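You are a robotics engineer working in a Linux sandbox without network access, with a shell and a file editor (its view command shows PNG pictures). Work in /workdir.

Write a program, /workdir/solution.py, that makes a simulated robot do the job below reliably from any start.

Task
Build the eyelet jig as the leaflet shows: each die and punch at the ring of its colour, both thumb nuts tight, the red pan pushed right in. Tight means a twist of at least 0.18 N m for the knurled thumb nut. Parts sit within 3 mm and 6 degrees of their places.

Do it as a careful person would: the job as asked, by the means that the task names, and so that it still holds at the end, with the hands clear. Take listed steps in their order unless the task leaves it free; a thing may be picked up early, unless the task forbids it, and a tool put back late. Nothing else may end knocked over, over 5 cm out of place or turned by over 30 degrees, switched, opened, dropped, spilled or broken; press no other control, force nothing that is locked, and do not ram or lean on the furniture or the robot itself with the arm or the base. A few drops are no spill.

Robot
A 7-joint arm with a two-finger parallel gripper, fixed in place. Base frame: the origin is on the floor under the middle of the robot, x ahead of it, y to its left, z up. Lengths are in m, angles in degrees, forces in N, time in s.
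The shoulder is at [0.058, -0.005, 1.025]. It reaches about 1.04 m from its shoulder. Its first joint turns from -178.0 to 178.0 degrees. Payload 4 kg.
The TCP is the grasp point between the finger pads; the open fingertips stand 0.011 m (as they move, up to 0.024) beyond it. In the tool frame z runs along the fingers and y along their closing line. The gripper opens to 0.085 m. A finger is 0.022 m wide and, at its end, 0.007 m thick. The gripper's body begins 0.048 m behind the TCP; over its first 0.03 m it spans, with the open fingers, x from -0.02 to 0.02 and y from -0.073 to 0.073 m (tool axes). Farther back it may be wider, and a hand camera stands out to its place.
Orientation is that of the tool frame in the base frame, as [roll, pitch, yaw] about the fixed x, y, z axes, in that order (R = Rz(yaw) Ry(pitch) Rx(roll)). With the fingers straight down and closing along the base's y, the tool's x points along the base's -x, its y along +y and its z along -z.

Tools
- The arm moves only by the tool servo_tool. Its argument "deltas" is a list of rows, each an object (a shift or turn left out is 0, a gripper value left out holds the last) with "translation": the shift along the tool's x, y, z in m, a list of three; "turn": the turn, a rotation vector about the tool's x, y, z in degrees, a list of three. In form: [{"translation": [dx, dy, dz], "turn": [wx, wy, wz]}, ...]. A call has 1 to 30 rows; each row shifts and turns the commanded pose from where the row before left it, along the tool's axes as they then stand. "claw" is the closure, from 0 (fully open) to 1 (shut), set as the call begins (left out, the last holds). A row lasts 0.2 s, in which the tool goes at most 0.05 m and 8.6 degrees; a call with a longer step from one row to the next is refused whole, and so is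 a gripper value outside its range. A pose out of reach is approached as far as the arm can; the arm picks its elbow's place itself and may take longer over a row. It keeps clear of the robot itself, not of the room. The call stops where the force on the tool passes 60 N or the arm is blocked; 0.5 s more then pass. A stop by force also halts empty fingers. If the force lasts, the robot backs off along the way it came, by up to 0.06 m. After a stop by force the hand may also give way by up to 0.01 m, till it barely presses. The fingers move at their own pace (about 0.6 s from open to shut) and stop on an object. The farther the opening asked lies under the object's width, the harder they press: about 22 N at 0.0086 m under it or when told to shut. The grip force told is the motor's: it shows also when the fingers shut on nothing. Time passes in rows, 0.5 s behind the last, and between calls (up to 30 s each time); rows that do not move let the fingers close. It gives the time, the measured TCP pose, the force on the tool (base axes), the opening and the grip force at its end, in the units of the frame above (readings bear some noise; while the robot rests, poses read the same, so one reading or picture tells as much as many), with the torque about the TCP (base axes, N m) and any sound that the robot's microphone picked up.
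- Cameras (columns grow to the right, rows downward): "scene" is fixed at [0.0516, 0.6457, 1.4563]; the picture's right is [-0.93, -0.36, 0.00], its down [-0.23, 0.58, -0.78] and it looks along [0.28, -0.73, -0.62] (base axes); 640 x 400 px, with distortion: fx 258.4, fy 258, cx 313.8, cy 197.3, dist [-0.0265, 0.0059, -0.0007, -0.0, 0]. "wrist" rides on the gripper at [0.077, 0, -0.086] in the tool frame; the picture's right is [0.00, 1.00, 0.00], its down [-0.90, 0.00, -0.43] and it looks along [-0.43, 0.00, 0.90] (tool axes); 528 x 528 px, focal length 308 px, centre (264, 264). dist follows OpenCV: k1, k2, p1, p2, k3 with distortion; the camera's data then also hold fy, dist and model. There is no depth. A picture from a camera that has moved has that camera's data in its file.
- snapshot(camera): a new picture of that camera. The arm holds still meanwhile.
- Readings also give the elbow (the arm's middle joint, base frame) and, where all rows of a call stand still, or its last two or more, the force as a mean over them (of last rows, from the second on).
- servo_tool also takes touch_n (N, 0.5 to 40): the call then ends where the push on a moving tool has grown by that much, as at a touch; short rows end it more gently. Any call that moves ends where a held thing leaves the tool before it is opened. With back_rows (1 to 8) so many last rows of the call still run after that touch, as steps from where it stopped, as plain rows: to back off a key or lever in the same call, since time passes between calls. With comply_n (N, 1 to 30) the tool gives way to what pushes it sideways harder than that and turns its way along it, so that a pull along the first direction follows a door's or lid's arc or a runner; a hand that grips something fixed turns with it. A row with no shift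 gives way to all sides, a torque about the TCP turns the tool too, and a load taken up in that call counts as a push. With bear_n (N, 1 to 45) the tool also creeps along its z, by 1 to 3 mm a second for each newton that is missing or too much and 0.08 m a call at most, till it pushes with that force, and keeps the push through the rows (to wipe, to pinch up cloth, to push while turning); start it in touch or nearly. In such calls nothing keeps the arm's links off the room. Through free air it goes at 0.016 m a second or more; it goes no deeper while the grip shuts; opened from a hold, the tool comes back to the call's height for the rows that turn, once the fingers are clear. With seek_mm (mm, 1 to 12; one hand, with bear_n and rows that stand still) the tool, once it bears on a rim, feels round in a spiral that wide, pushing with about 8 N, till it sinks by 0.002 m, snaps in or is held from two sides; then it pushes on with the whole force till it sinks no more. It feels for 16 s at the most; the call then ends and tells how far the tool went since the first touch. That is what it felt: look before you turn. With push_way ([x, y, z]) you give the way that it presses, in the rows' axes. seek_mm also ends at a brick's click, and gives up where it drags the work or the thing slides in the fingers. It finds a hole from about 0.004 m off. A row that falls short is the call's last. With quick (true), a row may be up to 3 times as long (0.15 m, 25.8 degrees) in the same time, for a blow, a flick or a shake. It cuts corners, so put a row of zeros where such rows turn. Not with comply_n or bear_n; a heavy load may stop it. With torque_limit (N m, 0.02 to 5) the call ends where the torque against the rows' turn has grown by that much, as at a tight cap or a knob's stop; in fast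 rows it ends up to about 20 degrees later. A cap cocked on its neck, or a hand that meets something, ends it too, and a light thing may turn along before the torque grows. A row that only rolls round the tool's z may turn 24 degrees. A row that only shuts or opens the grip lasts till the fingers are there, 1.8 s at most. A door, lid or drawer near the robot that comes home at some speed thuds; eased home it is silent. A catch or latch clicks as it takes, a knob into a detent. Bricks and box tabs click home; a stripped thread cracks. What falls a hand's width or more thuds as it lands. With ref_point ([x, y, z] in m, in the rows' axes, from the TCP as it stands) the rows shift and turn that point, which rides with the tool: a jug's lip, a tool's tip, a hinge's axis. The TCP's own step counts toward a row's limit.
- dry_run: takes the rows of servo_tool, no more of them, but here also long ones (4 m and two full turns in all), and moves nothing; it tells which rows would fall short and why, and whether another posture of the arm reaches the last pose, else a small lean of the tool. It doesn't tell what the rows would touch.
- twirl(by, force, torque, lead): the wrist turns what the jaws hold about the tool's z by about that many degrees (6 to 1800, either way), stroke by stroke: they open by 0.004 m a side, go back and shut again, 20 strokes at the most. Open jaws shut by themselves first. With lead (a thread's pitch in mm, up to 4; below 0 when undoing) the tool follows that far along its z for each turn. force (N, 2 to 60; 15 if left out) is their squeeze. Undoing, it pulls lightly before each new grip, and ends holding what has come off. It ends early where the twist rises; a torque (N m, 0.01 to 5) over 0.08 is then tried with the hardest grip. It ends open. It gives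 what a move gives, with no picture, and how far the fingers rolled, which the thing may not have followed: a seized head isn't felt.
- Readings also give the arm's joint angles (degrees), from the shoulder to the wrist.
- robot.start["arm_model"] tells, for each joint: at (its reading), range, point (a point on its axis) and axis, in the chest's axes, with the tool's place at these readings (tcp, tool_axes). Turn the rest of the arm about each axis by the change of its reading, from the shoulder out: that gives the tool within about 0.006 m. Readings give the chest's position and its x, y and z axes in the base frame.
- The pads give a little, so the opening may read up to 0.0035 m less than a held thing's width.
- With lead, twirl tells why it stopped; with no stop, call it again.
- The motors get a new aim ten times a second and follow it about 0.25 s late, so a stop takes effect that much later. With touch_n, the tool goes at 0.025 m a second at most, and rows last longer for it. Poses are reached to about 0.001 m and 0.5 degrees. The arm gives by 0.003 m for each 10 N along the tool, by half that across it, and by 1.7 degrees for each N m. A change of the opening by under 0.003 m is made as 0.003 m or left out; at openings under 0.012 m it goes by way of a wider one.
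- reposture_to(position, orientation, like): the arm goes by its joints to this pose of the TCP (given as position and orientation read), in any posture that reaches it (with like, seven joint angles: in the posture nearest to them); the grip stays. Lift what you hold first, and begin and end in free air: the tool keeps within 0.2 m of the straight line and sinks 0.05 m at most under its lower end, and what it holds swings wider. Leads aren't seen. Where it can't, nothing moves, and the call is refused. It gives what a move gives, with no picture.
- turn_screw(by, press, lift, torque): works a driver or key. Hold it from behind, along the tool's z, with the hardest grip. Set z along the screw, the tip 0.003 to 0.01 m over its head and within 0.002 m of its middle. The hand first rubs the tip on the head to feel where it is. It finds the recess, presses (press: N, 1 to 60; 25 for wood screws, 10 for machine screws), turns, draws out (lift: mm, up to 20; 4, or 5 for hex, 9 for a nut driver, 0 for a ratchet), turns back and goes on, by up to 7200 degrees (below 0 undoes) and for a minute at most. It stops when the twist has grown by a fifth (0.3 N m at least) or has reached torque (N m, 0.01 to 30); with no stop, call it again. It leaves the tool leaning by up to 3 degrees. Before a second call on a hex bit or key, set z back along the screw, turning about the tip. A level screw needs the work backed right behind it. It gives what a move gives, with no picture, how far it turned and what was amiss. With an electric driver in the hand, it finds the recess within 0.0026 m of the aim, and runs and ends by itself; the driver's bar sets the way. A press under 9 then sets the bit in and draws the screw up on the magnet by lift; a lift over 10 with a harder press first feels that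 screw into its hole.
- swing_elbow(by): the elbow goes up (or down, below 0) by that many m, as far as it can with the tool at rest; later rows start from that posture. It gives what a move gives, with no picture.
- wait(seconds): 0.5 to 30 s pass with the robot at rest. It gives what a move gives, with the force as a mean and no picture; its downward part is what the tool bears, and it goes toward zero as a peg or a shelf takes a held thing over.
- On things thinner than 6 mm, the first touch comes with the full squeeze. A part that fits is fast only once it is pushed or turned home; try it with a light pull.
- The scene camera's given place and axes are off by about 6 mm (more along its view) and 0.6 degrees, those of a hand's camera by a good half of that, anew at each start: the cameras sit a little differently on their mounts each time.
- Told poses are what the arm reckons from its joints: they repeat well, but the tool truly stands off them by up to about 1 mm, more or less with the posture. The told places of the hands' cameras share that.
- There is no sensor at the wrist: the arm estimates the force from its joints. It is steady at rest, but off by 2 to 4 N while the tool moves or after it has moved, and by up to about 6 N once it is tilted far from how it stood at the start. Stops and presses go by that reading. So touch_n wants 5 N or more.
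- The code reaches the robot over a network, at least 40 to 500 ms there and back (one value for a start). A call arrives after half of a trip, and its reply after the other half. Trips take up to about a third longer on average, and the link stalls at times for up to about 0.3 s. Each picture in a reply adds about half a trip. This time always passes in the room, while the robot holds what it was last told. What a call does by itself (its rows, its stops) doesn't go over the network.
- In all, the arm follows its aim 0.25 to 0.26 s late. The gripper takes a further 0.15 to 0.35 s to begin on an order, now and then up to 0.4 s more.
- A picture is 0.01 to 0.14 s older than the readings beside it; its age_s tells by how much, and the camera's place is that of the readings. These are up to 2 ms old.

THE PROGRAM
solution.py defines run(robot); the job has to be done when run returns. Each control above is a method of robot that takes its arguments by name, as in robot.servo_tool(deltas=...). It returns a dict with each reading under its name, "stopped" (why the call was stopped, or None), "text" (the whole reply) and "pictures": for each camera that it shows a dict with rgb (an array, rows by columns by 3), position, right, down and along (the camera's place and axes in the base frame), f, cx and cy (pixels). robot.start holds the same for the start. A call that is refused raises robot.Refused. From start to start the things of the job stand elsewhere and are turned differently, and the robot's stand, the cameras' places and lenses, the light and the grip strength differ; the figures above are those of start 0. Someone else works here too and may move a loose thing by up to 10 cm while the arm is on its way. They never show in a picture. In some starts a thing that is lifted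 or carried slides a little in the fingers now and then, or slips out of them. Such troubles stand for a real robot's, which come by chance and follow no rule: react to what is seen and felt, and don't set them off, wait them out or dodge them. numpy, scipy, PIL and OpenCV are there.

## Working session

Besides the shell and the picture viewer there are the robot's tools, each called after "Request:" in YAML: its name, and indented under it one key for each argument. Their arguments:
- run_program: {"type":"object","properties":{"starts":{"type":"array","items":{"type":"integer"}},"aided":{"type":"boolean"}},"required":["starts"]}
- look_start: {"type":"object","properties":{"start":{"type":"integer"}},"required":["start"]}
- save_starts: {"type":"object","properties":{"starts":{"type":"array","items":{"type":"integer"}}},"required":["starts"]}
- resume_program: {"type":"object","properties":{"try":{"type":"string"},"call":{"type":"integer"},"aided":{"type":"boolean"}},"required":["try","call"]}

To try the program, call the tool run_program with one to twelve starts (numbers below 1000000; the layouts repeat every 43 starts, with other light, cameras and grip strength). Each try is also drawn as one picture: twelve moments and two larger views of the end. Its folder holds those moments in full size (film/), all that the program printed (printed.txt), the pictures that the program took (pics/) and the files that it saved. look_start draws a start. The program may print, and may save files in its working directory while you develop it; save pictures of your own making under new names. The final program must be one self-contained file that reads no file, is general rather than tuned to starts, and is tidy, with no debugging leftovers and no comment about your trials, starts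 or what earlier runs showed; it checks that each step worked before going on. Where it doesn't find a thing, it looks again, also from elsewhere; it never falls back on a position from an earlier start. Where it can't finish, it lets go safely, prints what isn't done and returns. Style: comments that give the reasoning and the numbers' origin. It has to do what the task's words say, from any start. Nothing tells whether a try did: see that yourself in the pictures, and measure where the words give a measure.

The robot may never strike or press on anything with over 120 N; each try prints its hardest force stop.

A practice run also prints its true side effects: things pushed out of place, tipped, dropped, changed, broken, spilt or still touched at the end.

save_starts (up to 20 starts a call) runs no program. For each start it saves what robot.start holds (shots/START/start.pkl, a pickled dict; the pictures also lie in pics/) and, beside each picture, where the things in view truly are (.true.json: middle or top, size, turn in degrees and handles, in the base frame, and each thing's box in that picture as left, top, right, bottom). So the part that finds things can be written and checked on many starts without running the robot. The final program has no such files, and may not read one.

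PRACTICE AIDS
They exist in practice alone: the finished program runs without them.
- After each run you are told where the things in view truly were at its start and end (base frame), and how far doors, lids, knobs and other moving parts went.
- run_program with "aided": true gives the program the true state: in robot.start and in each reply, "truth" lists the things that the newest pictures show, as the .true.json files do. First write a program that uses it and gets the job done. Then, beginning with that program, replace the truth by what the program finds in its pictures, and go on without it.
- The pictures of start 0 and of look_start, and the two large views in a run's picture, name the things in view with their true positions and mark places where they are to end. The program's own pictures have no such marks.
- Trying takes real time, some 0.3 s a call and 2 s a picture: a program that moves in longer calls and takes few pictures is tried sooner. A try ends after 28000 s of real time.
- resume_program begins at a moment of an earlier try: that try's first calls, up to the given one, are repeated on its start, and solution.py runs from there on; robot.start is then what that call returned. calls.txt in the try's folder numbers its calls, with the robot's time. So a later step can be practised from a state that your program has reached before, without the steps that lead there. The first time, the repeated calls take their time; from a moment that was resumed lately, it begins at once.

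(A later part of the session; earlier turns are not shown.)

```bash
cd /workdir && wc -l src/*.py && cat build.sh
```

```text
  208 src/a_base.py
   75 src/b_kit.py
  213 src/c_view.py
  292 src/d_find.py
  156 src/e_arm.py
  347 src/f_plan.py
  557 src/g_job.py
 1848 total
#!/bin/bash
cd /workdir; cat src/[a-z]_*.py > sol.py; cp sol.py solution.py
if [ -n "$1" ]; then cat "$1" >> solution.py; fi
```

```bash
cd /workdir && cat src/a_base.py src/b_kit.py
```

```text
import functools
import itertools
import math

import cv2
import numpy as np
from scipy import ndimage
from scipy.spatial import KDTree
from scipy.spatial.transform import Rotation

MM = 0.001
UP = np.array([0.0, 0.0, 1.0])


# ---------------------------------------------------------------------------
# Geometry
# ---------------------------------------------------------------------------

def rot(axis, degrees):
    """Rotation matrix about axis 0, 1 or 2."""
    c, s = math.cos(math.radians(degrees)), math.sin(math.radians(degrees))
    i, j = (axis + 1) % 3, (axis + 2) % 3
    m = np.eye(3)
    m[i, i], m[i, j], m[j, i], m[j, j] = c, -s, s, c
    return m


def turned(vector):
    """Rotation matrix of a rotation vector in radians."""
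    return cv2.Rodrigues(np.array(vector, float))[0]


def turn_of(matrix):
    return Rotation.from_matrix(matrix).as_rotvec()


def wrap(degrees):
    return (degrees + 180.0) % 360.0 - 180.0


def bearing(vector):
    return math.degrees(math.atan2(vector[1], vector[0]))


def level(degrees):
    """The level unit vector of a bearing."""
    return rot(2, degrees)[:, 0]


def norm(vector):
    return float(np.linalg.norm(vector))


def tool_frame(heading, tilt=0.0):
    """Fingers down with the camera toward `heading`; a positive tilt raises the camera."""
    return rot(2, heading) @ rot(1, -tilt) @ np.diag([1.0, -1.0, -1.0])


def lattice(*axes):
    """All combinations of the values given for each axis, one to a row."""
    return np.stack(np.meshgrid(*axes, indexing="ij"), -1).reshape(-1, len(axes)).astype(float)


def spread(reach, step):
    count = int(round(reach / step))
    return np.arange(-count, count + 1) * step


class Shape:
    """A rigid body made of upright cylinders and boxes, with the edges that a camera sees.

    Sizes are given in mm. A cylinder is (x, y, radius, z0, z1), a box (x0, x1, y0, y1, z0, z1),
    a ring (x, y, radius, z) and a line its two ends. Points are set along the edges every `step`
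    and over the boxes' faces every `mesh`.
    """

    def __init__(self, cylinders=(), boxes=(), rings=(), lines=(), step=2.0, mesh=9.0):
        self.cylinders = np.array(cylinders, float).reshape(-1, 5) * MM
        self.boxes = np.array(boxes, float).reshape(-1, 3, 2) * MM
        self.step = step * MM
        points, tangents = [np.zeros((0, 3))], [np.zeros((0, 3))]
        for x, y, radius, z in rings:
            a = np.linspace(0, 2 * np.pi, max(16, int(2 * np.pi * radius / step)), endpoint=False)
            points.append(np.c_[x + radius * np.cos(a), y + radius * np.sin(a), 0 * a + z] * MM)
            tangents.append(np.c_[-np.sin(a), np.cos(a), 0 * a])
        for ends in lines:
            a, b = np.array(ends, float) * MM
            count = max(2, int(norm(b - a) / self.step))
            points.append(a + np.outer((np.arange(count) + 0.5) / count, b - a))
            tangents.append(np.tile((b - a) / norm(b - a), (count, 1)))
        self.points, self.tangents = np.vstack(points), np.vstack(tangents)
        self.pieces = self._pieces(mesh * MM)
        self.skin = np.vstack(self.pieces)
        low, high = self.skin.min(0), self.skin.max(0)
        self.middle, self.radius = (low + high) / 2, norm(high - low) / 2

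    def _pieces(self, mesh):
        """Points on each cylinder and box, close enough together to stand for it in a clash."""
        pieces = []
        for x, y, radius, z0, z1 in self.cylinders:
            a, z = lattice(np.arange(12) * np.pi / 6,
                           np.linspace(z0, z1, 2 + int((z1 - z0) / max(radius, 8 * MM)))).T
            pieces.append(np.c_[x + radius * np.cos(a), y + radius * np.sin(a), z])
        for box in self.boxes:
            grid = lattice(*[np.linspace(lo, hi, 2 + int((hi - lo) / mesh)) for lo, hi in box])
            pieces.append(grid[(np.isclose(grid, box[:, 0]) | np.isclose(grid, box[:, 1])).any(1)])
        return pieces

    def edges(self, eye):
        """Edge points and their directions, with the cylinders' outlines as seen from `eye`."""
        points, tangents = [self.points], [self.tangents]
        for x, y, radius, z0, z1 in self.cylinders:
            away = math.hypot(eye[0] - x, eye[1] - y)
            if away > 3 * radius:
                count = max(2, int((z1 - z0) / self.step))
                z = z0 + (z1 - z0) * (np.arange(count) + 0.5) / count
                for side in (-1, 1):
                    a = math.atan2(eye[1] - y, eye[0] - x) + side * math.acos(radius / away)
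                    points.append(np.c_[0 * z + x + radius * math.cos(a),
                                        0 * z + y + radius * math.sin(a), z])
                    tangents.append(np.tile(UP, (count, 1)))
        return np.vstack(points), np.vstack(tangents)

    def hides(self, points, eye, grow):
        """Which sight lines from the points to the eye pass through the body, grown by `grow`."""
        ray = eye - points
        ray[np.abs(ray) < 1e-9] = 1e-9
        hidden = np.zeros(len(points), bool)
        for box in self.boxes:
            a, b = (box[:, 0] - grow - points) / ray, (box[:, 1] + grow - points) / ray
            hidden |= np.maximum(np.minimum(a, b).max(1), 0) < np.maximum(a, b).min(1)
        square = (ray[:, :2] ** 2).sum(1)
        for x, y, radius, z0, z1 in self.cylinders:
            off = points[:, :2] - (x, y)
            nearest = -(off * ray[:, :2]).sum(1) / square
            half = nearest ** 2 - ((off ** 2).sum(1) - (radius + grow) ** 2) / square
            half = np.sqrt(np.maximum(half, 0))
            a, b = (z0 - grow - points[:, 2]) / ray[:, 2], (z1 + grow - points[:, 2]) / ray[:, 2]
            enter = np.maximum(np.maximum(np.minimum(a, b), nearest - half), 0)
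            hidden |= enter < np.minimum(np.maximum(a, b), nearest + half)
        return hidden

    def distance(self, points):
        """Distance of each point from the body; below zero inside it."""
        def signed(*outs):
            outside = np.sqrt(sum(np.maximum(out, 0) ** 2 for out in outs))
            return (outside + np.minimum(functools.reduce(np.maximum, outs), 0)).min(0, initial=9)

        px, py, pz = points = np.ascontiguousarray(points.T)
        x, y, radius, z0, z1 = self.cylinders.T[..., None]
        low, high = self.boxes.T[..., None]
        return np.minimum(signed(np.hypot(px - x, py - y) - radius, np.maximum(z0 - pz, pz - z1)),
                          signed(*np.maximum(low - points[:, None], points[:, None] - high)))


def box_lines(x0, x1, y0, y1, z0, z1, trim=1.5):
    """The twelve edges of a box, short of its corners by `trim`."""
    lines = [((x0 + trim, y, z), (x1 - trim, y, z)) for y in (y0, y1) for z in (z0, z1)]
    lines += [((x, y0 + trim, z), (x, y1 - trim, z)) for x in (x0, x1) for z in (z0, z1)]
    if z1 - z0 > 4 * trim:
        lines += [((x, y, z0 + trim), (x, y, z1 - trim)) for x in (x0, x1) for y in (y0, y1)]
    return lines


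def lathed(sections, rings=()):
    """A round part from its (radius, z0, z1) sections and further (radius, z) rings."""
    rims = [(radius, z) for radius, z0, z1 in sections for z in (z0, z1)]
    return Shape(cylinders=[(0, 0, *section) for section in sections],
                 rings=[(0, 0, *ring) for ring in rims + list(rings)], step=1.5)


class Thing:
    """A shape at a pose. Its origin is the middle of its foot when it stands upright."""

    def __init__(self, kind, p, R=None, colour=None, shape=None):
        self.kind, self.colour, self.shape = kind, colour, shape or SHAPES[kind]
        self.p, self.R = np.array(p, float), np.eye(3) if R is None else R

    def __str__(self):
        return f"{self.colour} {self.kind}" if self.kind in ("die", "punch") else self.kind

    def at(self, p, R=None):
        return Thing(self.kind, p, self.R if R is None else R, self.colour, self.shape)

    def world(self, points):
        return np.asarray(points) @ self.R.T + self.p

    def local(self, points):
        return (np.asarray(points) - self.p) @ self.R

    def distance(self, points):
        return self.shape.distance(self.local(points))

    @property
    def middle(self):
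        return self.world(self.shape.middle)

    @property
    def skin(self):
        return self.world(self.shape.skin)

    @property
    def yaw(self):
        return bearing(self.R[:, 0])

    @property
    def tilt(self):
        return math.degrees(math.acos(np.clip(self.R[2, 2], -1, 1)))


# ---------------------------------------------------------------------------
# The kit. All sizes (mm) are measured on the parts.
# ---------------------------------------------------------------------------

# The base's x runs along its studs, from the brass ring to the black one; the pan's slot opens
# toward -y, behind an apron that is level with the slot's floor.
BASE_TOP, STUD_TOP, STUD_X, RING_X, SLOT_FACE, APRON_TOP = 36, 94, 66, 19, -37.5, 5
BASE_BODY = (-85, 85, -37.5, 37.5, 0, BASE_TOP)
APRON = (-34, 34, -62, -37.5, 0, APRON_TOP)
# The pan's origin is under the middle of its tray, its handle points toward -y.
TRAY = (-29, 29, -31, 31, 0, 14.5)
HANDLE = (-5.7, 5.7, -55.7, -31, 0, 14)
BRIDGE = (-82, 82, -14, 14, 0, 16)
BLOCK = (-45, 45, -45, 45, 0, 24)

PAN_HOME = (0, -6.5, APRON_TOP)

SHAPES = {
    "base": Shape(
        cylinders=[(x, 0, *section) for x in (-STUD_X, STUD_X)
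                   for section in ((4.7, BASE_TOP, 82), (3.1, 82, STUD_TOP))],
        boxes=[BASE_BODY, APRON],
        rings=[(x, 0, radius, BASE_TOP) for x in (-RING_X, RING_X) for radius in (16.6, 7.0)],
        lines=box_lines(*BASE_BODY) + box_lines(*APRON), step=3.0),
    "pan": Shape(
        boxes=[(-29, 29, -31, 31, 0, 2), (-29, -27, -31, 31, 0, 14.5), (27, 29, -31, 31, 0, 14.5),
               (-29, 29, -31, -29, 0, 14.5), (-29, 29, 29, 31, 0, 14.5), HANDLE],
        lines=box_lines(*TRAY, trim=4) + box_lines(*HANDLE)),
    "bridge": Shape(
        boxes=[BRIDGE], lines=box_lines(*BRIDGE), step=3.0,
        rings=[(side * x, 0, radius, z) for side in (-1, 1) for z in (0, 16)
               for x, radius in ((STUD_X, 5.15), (RING_X, 6.0))]),
    "block": Shape(boxes=[BLOCK], lines=box_lines(*BLOCK), step=3.0),
    "die": lathed([(6.4, 0, 11), (10.8, 11, 20.7)], rings=[(2.6, 20.7)]),
    "punch": lathed([(5.4, 0, 52.5), (9.8, 52.5, 63.5)]),
    "spacer": lathed([(9.2, 0, 29.8)], rings=[(5.35, 0), (5.35, 29.8)]),
    "nut": lathed([(8, 0, 5), (12.7, 5, 14)], rings=[(4.3, 0), (4.3, 14)]),
}
LARGE = ("base", "block", "pan", "bridge")  # all other kinds are round

# The hand, in the tool frame. The pads end 24 mm beyond the TCP when shut and swing back on
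# 57 mm links to 11 mm when open (the robot's data); the rest is measured from the side.
PAD_HALF = 11 * MM
OPEN = 0.085


def fingertip(width):
    swing = max(width / 2 - 0.0063, 0.0)
    return 0.024 - 0.057 + math.sqrt(0.057 ** 2 - swing ** 2)


def finger_boxes(width):
    """Boxes (mm) round the fingers and their links at an opening."""
    inner, tip = width / 2 / MM, fingertip(width) / MM
    steps = [(11, 7.5, tip - 9, tip), (11, 13.5, tip - 28, tip - 9), (15, 17, tip - 42, tip - 28),
             (19, 31, tip - 56, tip - 42)]
    boxes = [(-x, x, *sorted((side * inner, side * (inner + thick))), z0, z1)
             for x, thick, z0, z1 in steps for side in (-1, 1)]
    span = min(75, inner + 48)
    boxes += [(-19, 19, *sorted((side * inner, side * span)), -48, tip - 56) for side in (-1, 1)]
    return boxes + [(-20, 20, -75, 75, -95, -48)]


@functools.cache
def hand_shape(width):
    """The whole hand up to the wrist joint, with 6 mm to spare round the camera and fittings."""
    fittings = [(59, 106, -23, 23, -131, -74), (35, 91, -51, 51, -181, -129),
                (-61, -35, -24, 24, -141, -79)]
    return Shape(boxes=finger_boxes(width) + fittings, cylinders=[(0, 0, 48, -340, -89)])


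def hand(p, R, width):
    return Thing("hand", p, R, shape=hand_shape(round(width, 3)))
```

```bash
cd /workdir && cat src/c_view.py src/d_find.py
```

```text
# ---------------------------------------------------------------------------
# Pictures, and fitting shapes to their edges
# ---------------------------------------------------------------------------

EDGE = 0.035  # slope of log brightness per pixel that counts as half an edge; grain is a third

# Colours are judged against the green bench in the same picture, which cancels exposure and cast.
# Each hue is (log red - log green, log blue - log green) less the bench's, measured on the parts.
GREEN, BLUE, RED, WOOD, BRASS, GREY, BROWN, DARK, SEEN = (1 << bit for bit in range(9))
HUES = {GREEN: (0.0, 0.0), BLUE: (0.0, 0.2), RED: (0.7, 0.07), WOOD: (0.33, -0.19),
        BRASS: (0.32, -0.6), GREY: (0.145, 0.115), BROWN: (0.3, 0.0)}


def sample(image, pixels):
    """Look-up at an (n, m, 2) array of pixels; flags are not blended."""
    blend = cv2.INTER_NEAREST if image.dtype == np.uint16 else cv2.INTER_LINEAR
    return cv2.remap(image, pixels.astype(np.float32), None, blend, borderMode=cv2.BORDER_CONSTANT)


class View:
    """A wrist picture. `mount` is the camera's error on its bracket, shared by all views:
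    a shift (m) and a turn (rad) in the camera's own axes."""

    def __init__(self, picture, tool_p, tool_R, width, mount):
        self.rgb = picture["rgb"]
        self.told_eye = np.array(picture["position"], float)
        self.told_axes = np.array([picture["right"], picture["down"], picture["along"]], float).T
        self.focal = np.array([picture["f"], picture.get("fy", picture["f"])])
        self.centre = np.array([picture["cx"], picture["cy"]]) - 0.5
        self.radial = picture.get("dist", (0.0, 0.0))[:2]
        self.tool_p, self.tool_R, self.mount = tool_p, tool_R, mount
        # The logarithm makes an edge as strong in shadow as in light; the offset tames grain.
        self.log = cv2.GaussianBlur(np.log(self.rgb.astype(np.float32) + 25), (0, 0), 0.8)
        self.clear = self._clear_of_fingers(width)
        self.grain, self.flags = self._edge_directions(), self._colours()

    @property
    def eye(self):
        return self.told_eye + self.told_axes @ self.mount[:3]

    @property
    def axes(self):
        return self.told_axes @ turned(self.mount[3:])

    def project(self, points):
        seen = (points - self.eye) @ self.axes
        flat = seen[..., :2] / np.maximum(seen[..., 2:], 0.01)
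        if any(self.radial):
            r2 = np.minimum((flat ** 2).sum(-1, keepdims=True), 2.0)
            flat = flat * (1 + self.radial[0] * r2 + self.radial[1] * r2 ** 2)
        return flat * self.focal + self.centre

    def _clear_of_fingers(self, width):
        clear = np.zeros(self.rgb.shape[:2], np.float32)
        clear[4:-4, 4:-4] = 1
        # Until the mount is known, the fingers may stand some millimetres off in the picture.
        margin = np.array([-1.0, 1.0]) * (1.0 if self.mount.any() else 5.0)
        for box in np.reshape(finger_boxes(width), (-1, 3, 2)):
            corners = lattice(*(box + margin)) * MM @ self.tool_R.T + self.tool_p
            cv2.fillConvexPoly(clear, cv2.convexHull(self.project(corners).astype(np.int32)), 0)
        return clear

    def _edge_directions(self):
        """At each pixel (cos 2a, sin 2a) of the edge's normal; zero where the picture is flat."""
        dx = cv2.Sobel(self.log, -1, 1, 0, scale=0.125)
        dy = cv2.Sobel(self.log, -1, 0, 1, scale=0.125)
        xx, yy, xy = (dx * dx).sum(2), (dy * dy).sum(2), (dx * dy).sum(2)
        return np.dstack([xx - yy, 2 * xy]) / (xx + yy + EDGE ** 2)[..., None]

    def _colours(self):
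        """At each pixel the flag of the nearest hue, and whether it is dark."""
        hue = self.log[..., ::2] - self.log[..., 1:2]
        bench = (hue.max(2) < 0) & (hue.sum(2) < -0.16) & (self.clear > 0)
        if bench.sum() < 500:
            return np.zeros(bench.shape, np.uint16)
        hue -= np.median(hue[bench], axis=0)
        light = self.log[..., 1] - np.median(self.log[bench, 1])
        misfit = [((hue - np.float32(centre)) ** 2).sum(2) for centre in HUES.values()]
        flags = np.array(list(HUES))[np.argmin(misfit, axis=0)]
        # Burnt-out and very dark pixels have lost the cast, so they only look blue.
        flags[(flags == BLUE) & ((light > 0.25) | (light < -1.0))] = GREY
        # Black parts are under half as bright as the bench.
        flags |= DARK * ((light < -0.55) & (flags & (GREEN | GREY | BROWN) > 0))
        return ((flags | SEEN) * self.clear).astype(np.uint16)

    def shows(self, point):
        return sample(self.clear, self.project(point)[None, None])[0, 0] > 0.99

    def cover(self, things, grow=0):
        """The pixels that the things fill, grown by some pixels."""
        covered = np.zeros(self.flags.shape, np.uint8)
        for thing in things:
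            for piece in thing.shape.pieces:
                pixels = np.clip(np.round(self.project(thing.world(piece))), -5000, 5000)
                cv2.fillConvexPoly(covered, cv2.convexHull(pixels.astype(np.int32)), 1)
        return cv2.dilate(covered, np.ones((2 * grow + 1,) * 2, np.uint8)) > 0

    def unhidden(self, points, thing, others):
        """Which of these points of the thing none of the others hides."""
        eye, shown = self.eye, np.ones(len(points), bool)
        ray = (thing.middle - eye) / norm(thing.middle - eye)
        for other in others:
            toward = other.middle - eye
            aside = norm(toward - ray * (toward @ ray))
            if other is not thing and aside < other.shape.radius + thing.shape.radius:
                shown &= ~other.shape.hides(other.local(points), other.local(eye), -0.25 * MM)
        return shown

    def outline(self, thing, others=()):
        """The thing's edge points in sight (its own frame) and their normals in the picture."""
        eye = self.eye
        points, tangents = thing.shape.edges(thing.local(eye))
        shown = ~thing.shape.hides(points, thing.local(eye), -0.25 * MM)
        points, tangents = points[shown], tangents[shown]
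        placed = thing.world(points)
        pixels = self.project(placed)
        along = self.project(thing.world(points + tangents * MM)) - pixels
        length = np.linalg.norm(along, axis=1)
        # An edge that points at the camera has no direction in the picture.
        full = self.focal[0] * MM / np.linalg.norm(placed - eye, axis=1)
        shown = (sample(self.clear, pixels[None])[0] > 0.99) & (length > 0.35 * full)
        shown &= self.unhidden(placed, thing, others)
        normals = along[shown, ::-1] * (1, -1) / length[shown, None]
        return points[shown], normals

    def find_edges(self, pixels, normals, reach):
        """The strongest edge within `reach` pixels along each normal: its offset and weight."""
        steps = spread(reach + 1, 0.5)
        profile = sample(self.log, pixels[:, None] + normals[:, None] * steps[:, None])
        slope = np.linalg.norm(profile[:, 2:] - profile[:, :-2], axis=2)
        inner, steps = slope[:, 1:-1], steps[2:-2]
        peaks = (inner >= slope[:, :-2]) & (inner >= slope[:, 2:])
        best = (peaks * inner * np.exp(-0.7 * (steps / reach) ** 2)).argmax(1)
        rows = np.arange(len(best))
        left, top, right = slope[rows, best], slope[rows, best + 1], slope[rows, best + 2]
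        offset = steps[best] + 0.25 * (right - left) / np.maximum(2 * top - left - right, 1e-6)
        weight = peaks[rows, best] * top ** 2 / (top ** 2 + (2 * EDGE) ** 2)
        return np.clip(offset, -reach - 1, reach + 1), weight


def agreement(thing, views, others=(), shifts=np.zeros((1, 3))):
    """How well the thing's edges lie on edges of the pictures (0 to 1), for each shift."""
    total, count = np.zeros(len(shifts)), 0
    for view in views:
        points, normals = view.outline(thing, others)
        if len(points) > 5:
            grain = sample(view.grain, view.project(thing.world(points) + shifts[:, None]))
            total += grain[..., 0] @ (normals[:, 0] ** 2 - normals[:, 1] ** 2)
            total += grain[..., 1] @ (2 * normals[:, 0] * normals[:, 1])
            count += len(points)
    return total / (count + 10)


def matches(thing, views, others, reach):
    """For each view: edge points of the thing, the pixels where they show, normals, weights."""
    found = []
    for view in views:
        points, normals = view.outline(thing, others)
        if len(points) > 5:
            pixels = view.project(thing.world(points))
            offset, weight = view.find_edges(pixels, normals, reach)
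            found.append((view, points, pixels + normals * offset[:, None], normals, weight))
    return found


def moved(thing, change):
    """The thing shifted by change[:3] and turned about its middle by change[3:]."""
    R = turned(change[3:6]) @ thing.R
    return thing.at(thing.middle + change[:3] - R @ thing.shape.middle, R)


def settle_on(thing, found, freedom, scale, mount_freedom=None):
    """Least squares of the matched edges. The columns of `freedom` are the ways in which the
    pose may change, each as long as that change is likely to be; so for the camera's mount."""
    mount = found[0][0].mount
    start, count = mount.copy(), freedom.shape[1]
    weight = np.concatenate([match[4] for match in found])

    def misses(x):
        if mount_freedom is not None:
            mount[:] = start + mount_freedom @ x[count:]
        trial = moved(thing, freedom @ x[:count])
        return np.concatenate([((view.project(trial.world(points)) - pixels) * normals).sum(1)
                               for view, points, pixels, normals, _ in found])

    x = np.zeros(count + (0 if mount_freedom is None else mount_freedom.shape[1]))
    miss = misses(x)
    slope = np.array([(misses(x + 0.01 * unit) - miss) / 0.01 for unit in np.eye(len(x))]).T
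    for width in (3 * scale, 2 * scale, scale, scale):
        # Cauchy weights drop edges that belong to something else.
        w = weight / (1 + (miss / width) ** 2)
        x -= np.linalg.solve(slope.T @ (slope * w[:, None]) + np.eye(len(x)),
                             slope.T @ (w * miss) + x)
        miss = misses(x)
    return moved(thing, freedom @ x[:count])


def freedom_of(x=5.0, y=5.0, z=0.0, tip=0.0, yaw=5.0):
    """Likely errors of a pose, in mm and degrees, as the columns that settle_on takes."""
    sizes = np.r_[np.array([x, y, z]) * MM, np.radians([tip, tip, yaw])]
    return np.diag(sizes)[:, sizes > 0]


def refine(thing, views, others=(), freedom=freedom_of(), reaches=(3.0, 2.0, 1.5)):
    """The pose near the given one at which the thing's edges fit the pictures best."""
    others = [other for other in others if other is not thing]
    for reach in reaches:
        found = matches(thing, views, others, reach)
        if found:
            thing = settle_on(thing, found, freedom, reach / 3)
    return thing


# ---------------------------------------------------------------------------
# Finding the parts
# ---------------------------------------------------------------------------

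# The flags that a part's pixels carry. Steel is grey where it faces the ceiling and dark where
# it mirrors the bench.
PAINT = {"blue": BLUE, "red": RED, "wood": WOOD, "brass": BRASS, "black": DARK, "steel": GREY | DARK}

# How each kind can come to rest: its tilt, and the bearings worth trying. A die on its side stands
# on its head's rim, or leans on its shank's end too, at 68 degrees; a punch leans so at 85.
ROUND, HALF, FULL = [0], range(0, 180, 5), range(0, 360, 10)
RESTS = {"base": [(0, FULL)], "block": [(0, HALF[:18])], "pan": [(0, FULL)],
         "bridge": [(0, HALF), (90, HALF)], "punch": [(0, ROUND), (85, FULL)],
         "die": [(0, ROUND), (180, ROUND), (68, FULL[::2]), (90, FULL[::2])],
         "spacer": [(0, ROUND), (90, HALF[::3])],
         "nut": [(0, ROUND), (180, ROUND), (90, FULL[::2])]}
# Heights (mm) at which a part can stand on another: the block has deep and shallow holes.
FLOORS = {"pan": (3,), "block": (5, 13, 24), "base": (APRON_TOP, BASE_TOP)}


def at_rest(kind, colour, tilt):
    """The part tilted about its x, with its middle over the origin and its lowest point at z = 0."""
    thing = Thing(kind, np.zeros(3), rot(0, tilt), colour)
    return thing.at(-np.r_[thing.middle[:2], thing.skin[:, 2].min()])


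@functools.cache
def stencil(kind, tilt, yaw, cell):
    """A filter that takes the mean over a resting part's plan, less the mean over a rim round it."""
    model = at_rest(kind, None, tilt)
    steps = spread(model.shape.radius + 4 * cell, cell)
    below = model.local(lattice(steps, steps, [-0.01]) @ rot(2, yaw))
    plan = model.shape.hides(below, model.local(100 * UP), 0).reshape(len(steps), -1)
    rim = ndimage.distance_transform_edt(~plan)
    rim = (rim > 1) & (rim <= 4)
    return np.float32(plan / plan.sum() - rim / rim.sum())


class Chart:
    """The pictures laid over each other on level planes above a square of the bench."""

    def __init__(self, views, centre, reach, without=(), cell=2 * MM, yaw=0.0):
        """The pixels that the things `without` fill are left out."""
        self.views, self.cell, self.centre, self.R = views, cell, centre, rot(2, yaw)
        self.steps = spread(reach, cell)
        self.cells = lattice(self.steps, self.steps, [0]) @ self.R.T + centre
        self.cells = self.cells.reshape(len(self.steps), -1, 3)
        self.flags = [view.flags * ~view.cover(without, 2) for view in views]
        self.layers = {}

    def layer(self, height):
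        """Each picture's flags on the plane at about this height."""
        height = round(height / (4 * MM)) * 4 * MM
        if height not in self.layers:
            self.layers[height] = np.array([sample(flags, view.project(self.cells + UP * height))
                                            for view, flags in zip(self.views, self.flags)])
        return self.layers[height]

    def index(self, points):
        return (((points - self.centre) @ self.R - self.steps[0]) / self.cell)[..., :2]

    def read(self, values, points):
        """What a map over these cells holds under each point."""
        index = np.moveaxis(self.index(points), -1, 0)
        return ndimage.map_coordinates(values, index, order=1, mode="nearest")

    def share(self, paint, height=0.0):
        """For each cell, the share of the pictures that show this paint there. It is near one
        only inside a thing of that paint: what lies higher or lower is smeared."""
        flags = self.layer(height)
        return ((flags & paint > 0).sum(0) / ((flags > 0).sum(0) + 0.5)).astype(np.float32)

    def candidates(self, kind, colour, tilt, yaws, count):
        """The likeliest (score, pose) of a resting part: its paint in its plan and not round it."""
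        model = at_rest(kind, colour, tilt)
        widest = max(model.shape.pieces, key=lambda piece: np.ptp(piece[:, :2], axis=0).prod())
        share = self.share(PAINT[colour], model.world(widest)[:, 2].mean())
        scores = [cv2.filter2D(share, -1, stencil(kind, tilt, yaw, self.cell),
                               borderType=cv2.BORDER_REPLICATE) for yaw in yaws]
        best, which = np.max(scores, axis=0), np.argmax(scores, axis=0)
        found = []
        for _ in range(count):
            cell = np.unravel_index(best.argmax(), best.shape)
            if best[cell] < 0.2:
                break
            turn = rot(2, yaws[which[cell]])
            found.append((best[cell], model.at(self.cells[cell] + turn @ model.p, turn @ model.R)))
            best[np.linalg.norm(self.cells - self.cells[cell], axis=2) < 12 * MM] = 0
        return found


def showing(thing, views, count=8):
    """The nearest views that have the thing in the picture."""
    views = [view for view in views if view.shows(thing.middle)]
    return sorted(views, key=lambda view: norm(view.eye - thing.middle))[:count]


def fit(thing, views, others=(), reach=4 * MM, turns=(0,), freedom=freedom_of()):
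    """Searches round a pose for the thing's edges. Returns how well they agree, and the pose."""
    others = [other for other in others if other is not thing]
    shifts = lattice(spread(reach, MM), spread(reach, MM), [0])
    trials = [moved(thing, np.r_[0, 0, 0, 0, 0, math.radians(turn)]) for turn in turns]
    scores = np.array([agreement(trial, views, others, shifts) for trial in trials])
    turn, shift = np.unravel_index(scores.argmax(), scores.shape)
    thing = refine(trials[turn].at(trials[turn].p + shifts[shift]), views, others, freedom)
    return agreement(thing, views, others)[0], thing


def fit_held(part, view, others):
    """The same for a part between the pads, which can slide on them and turn about their line."""
    x, y, z = view.tool_R.T
    return agreement(part, [view], others)[0], refine(part, [view], others, np.array(
        [np.r_[x * 1.0 * MM, 0, 0, 0], np.r_[y * 0.5 * MM, 0, 0, 0], np.r_[z * 0.3 * MM, 0, 0, 0]]).T)


def paint_share(thing, views, others, paint):
    """The share of the thing's visible points that carry these flags."""
    inner = np.vstack([0.7 * piece + 0.3 * piece.mean(0) for piece in thing.shape.pieces])
    inner, flags = thing.world(inner), [np.zeros(0, np.uint16)]
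    for view in views:
        shown = view.unhidden(inner, thing, others)
        flags.append(sample(view.flags, view.project(inner)[None])[0, shown])
    flags = np.concatenate(flags)
    return np.count_nonzero(flags & paint) / (np.count_nonzero(flags) + 1)


def overlap(a, b):
    """How deep the middle of either thing, or the skin of the first, lies in the other."""
    if norm(a.middle - b.middle) > a.shape.radius + b.shape.radius:
        return 0.0
    return -min(b.distance(np.vstack([a.skin, a.middle])).min(), a.distance(b.middle[None])[0])


def fits_among(part, others, bench_z):
    """Whether the part can be there. The block's shape is solid, so its holes are allowed for."""
    sunk = {"die": 13 * MM, "punch": 21 * MM}.get(part.kind, 0) if part.tilt < 10 else 0
    return part.skin[:, 2].min() > bench_z - 3 * MM and all(
        overlap(part, other) < 3 * MM + sunk * (other.kind == "block") for other in others)


def propose(chart, wanted, known, count):
    """(agreement, part) for each pose on the chart's floor at which a wanted part may be."""
    proposals = []
    for kind, colour in sorted(set(wanted)):
        for tilt, yaws in RESTS[kind]:
            upright, large = yaws is ROUND, kind in LARGE
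            for _, part in chart.candidates(kind, colour, tilt, yaws,
                                            count if upright else 2 + count // 5):
                views = showing(part, chart.views)
                score, part = fit(
                    part, views, known, (7 if large else 4) * MM, ROUND if upright else spread(6, 2),
                    freedom_of(z=0 if large else 3, tip=8 if 0 < tilt < 180 else 0))
                if score > 0.45 and paint_share(part, views, known, PAINT[colour]) > 0.4:
                    # One picture alone is easily fooled by something else that is round.
                    proposals.append((score * (0.7 if len(views) < 3 else 1), part))
    return proposals


def stands_on(part, stand):
    return stand.distance(np.r_[part.middle[:2], stand.p[2]][None])[0] < MM


def grounded(part, views, others, bench_z):
    """The part set on the floor under it: pictures give its height to 2 mm only."""
    views = showing(part, views)
    if part.kind in ("pan", "bridge"):
        # A long part may lie with one end on something.
        leaning = refine(part, views, others, freedom_of(z=3, tip=5), (4.0, 3.0, 2.0, 1.5))
        if agreement(leaning, views, others)[0] > agreement(part, views, others)[0] + 0.08:
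            return leaning
    floors = [floor * MM for stand in others if stands_on(part, stand)
              for floor in FLOORS.get(stand.kind, ())]
    error = min((part.skin[:, 2].min() - bench_z - floor for floor in floors or [0]), key=abs)
    if abs(error) > 2.5 * MM:
        return part
    return refine(part.at(part.p - UP * error), views, others, reaches=(2.0, 1.5))


def find_parts(views, centre, reach, wanted, known):
    """The wanted (kind, colour)s within reach of a point of the bench, as far as they show.

    Large parts come first, since they hide or carry small ones. True poses agree to 0.6 and more,
    a part taken for its like or the wrong way up to a fifth less, so the best claim wins.
    """
    wanted, found = list(wanted), []
    chart = Chart(views, centre, reach, [thing for thing in known if thing.kind == "leaflet"])
    for large in (True, False):
        kinds = [(kind, colour) for kind, colour in wanted if (kind in LARGE) == large]
        proposals = propose(chart, kinds, known + found, 20)
        for stand in known + found:
            for floor in FLOORS.get(stand.kind, ()) if showing(stand, views) else ():
                if floor > 6:
                    top = Chart(showing(stand, views), stand.p + UP * floor * MM, stand.shape.radius)
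                    proposals += propose(top, kinds, known + found, 4)
        for _, part in sorted(proposals, key=lambda proposal: -proposal[0]):
            if (part.kind, part.colour) in wanted and fits_among(part, known + found, centre[2]):
                wanted.remove((part.kind, part.colour))
                found.append(grounded(part, views, known + found, centre[2]))
    return found


def spot_base(view):
    """The base in one picture, or None. Its known size tells how far below it the bench is."""
    seeds = []
    for depth in np.arange(0.25, 0.65, 0.02):
        centre = view.eye - view.axes[:, 2] * depth / view.axes[2, 2]
        seeds += Chart([view], centre, depth, cell=5 * MM).candidates("base", "blue", 0, FULL, 1)
    seeds = [seed for _, seed in sorted(seeds, key=lambda seed: -seed[0])[:5]]
    fits = [fit(seed, [view], (), 8 * MM, spread(6, 2), freedom_of(10, 10, 10)) for seed in seeds]
    score, base = max(fits, key=lambda found: found[0], default=(0, None))
    return base if score > 0.55 else None


def slab(kind, p, R, box):
    return Thing(kind, p, R, shape=Shape(boxes=[np.array(box) / MM], mesh=1e4))


def paper_feet(chart, way):
    """The cells at which most pictures step up to light grey, going toward the bearing `way`."""
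    steps, seen = 0, 0.5
    for view, flags in zip(chart.views, chart.flags):
        front, rear = (view.project(chart.cells + level(way) * side * 4 * MM) for side in (-1, 1))
        both = (sample(flags, front) > 0) & (sample(flags, rear) > 0)
        rise = (sample(view.log, rear) - sample(view.log, front))[..., 1]
        steps, seen = steps + (both & (rise > 0.15) & (sample(flags, rear) & GREY > 0)), seen + both
    return steps / seen > 0.55


def find_leaflets(views, base, azimuth):
    """The wall and the leaflets that lean before it, and the bearing toward them.

    They stand in a row behind the base. The longest straight foot gives the row's direction.
    """
    chart = Chart(views, base.p, 0.3, [base], cell=3 * MM)
    feet = chart.cells[paper_feet(chart, azimuth)] - base.p
    ways, bins = azimuth + spread(60, 0.25), np.arange(0.02, 0.3, MM)
    votes = np.array([np.histogram(feet @ level(way), bins)[0] for way in ways], float)
    votes = ndimage.gaussian_filter(votes, 3)
    way, at = np.unravel_index(votes.argmax(), votes.shape)
    back = ways[way]
    if votes[way, at] < 10:
        return [], azimuth
    chart = Chart(views, base.p + level(back) * bins[at], 0.6, [base], 3 * MM, back)
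    band = (chart.steps > -0.045) & (chart.steps < 0.06)
    feet = ndimage.binary_opening(paper_feet(chart, back)[band], np.ones((1, 10)))
    # Parts in front of a foot break it, but by less than the gap between two leaflets.
    runs = ndimage.binary_closing(feet.any(0), np.ones(11))
    runs = ndimage.label(ndimage.binary_opening(runs, np.ones(30)))[0]
    # A leaflet is 0.42 by 0.32 m and leans back by 30 degrees, its top close to the wall.
    found = [slab("wall", chart.centre, chart.R, (0.175, 0.3, -1, 1, 0, 1))]
    for (run,) in ndimage.find_objects(runs):
        foot = np.median(chart.steps[band][feet[:, run].argmax(0)][feet[:, run].any(0)])
        right, left = chart.steps[run][[0, -1]] + (-4 * MM, 4 * MM)
        unseen = max(0.42 - (left - right), 0)
        right, left = right - unseen * (right < 0), left + unseen * (left > 0)
        found.append(slab("leaflet", chart.centre + level(back) * foot, chart.R @ rot(1, 30),
                          (0, 0.06, right, left, 0, 0.33)))
    return found, back


class Ground:
    """What else is on the bench, as distance maps: `room` from strange things, which are taken to
    be 30 mm high, and `inland` from all that isn't green bench."""

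    HEIGHT = 30 * MM

    def __init__(self, views, centre, back, known):
        self.chart = chart = Chart(views, centre, 0.5, known, yaw=back)
        unseen = chart.share(SEEN) == 0
        under = np.zeros(unseen.shape, bool)
        for thing in known:
            if thing.kind in SHAPES:
                near = np.linalg.norm(chart.cells - thing.middle, axis=2) < thing.shape.radius + 0.03
                under[near] |= thing.distance(chart.cells[near] + UP * 5 * MM) < 0.02
        green = (chart.share(GREEN) > 0.3) | (unseen & under)
        # The next bench is plain grey, and the floor in front of the bench is no obstacle.
        flat = green | ndimage.binary_opening(chart.share(GREY) > 0.6, np.ones((20, 20)))
        flat[:np.argmax(green.sum(1) > 50) + 3] = True
        # Specks and the crack between the benches are under 12 mm wide.
        strange = ndimage.binary_opening(~flat, np.ones((6, 6)))
        self.room = self._distance(strange)
        self.inland = self._distance(ndimage.binary_opening(~green, np.ones((4, 4))))

    def _distance(self, mask):
        edt = ndimage.distance_transform_edt
        return (edt(~mask) - edt(mask)) * self.chart.cell

    def distance(self, points):
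        above = points[:, 2] - self.chart.centre[2] - self.HEIGHT
        return np.maximum(self.chart.read(self.room, points), above)
```

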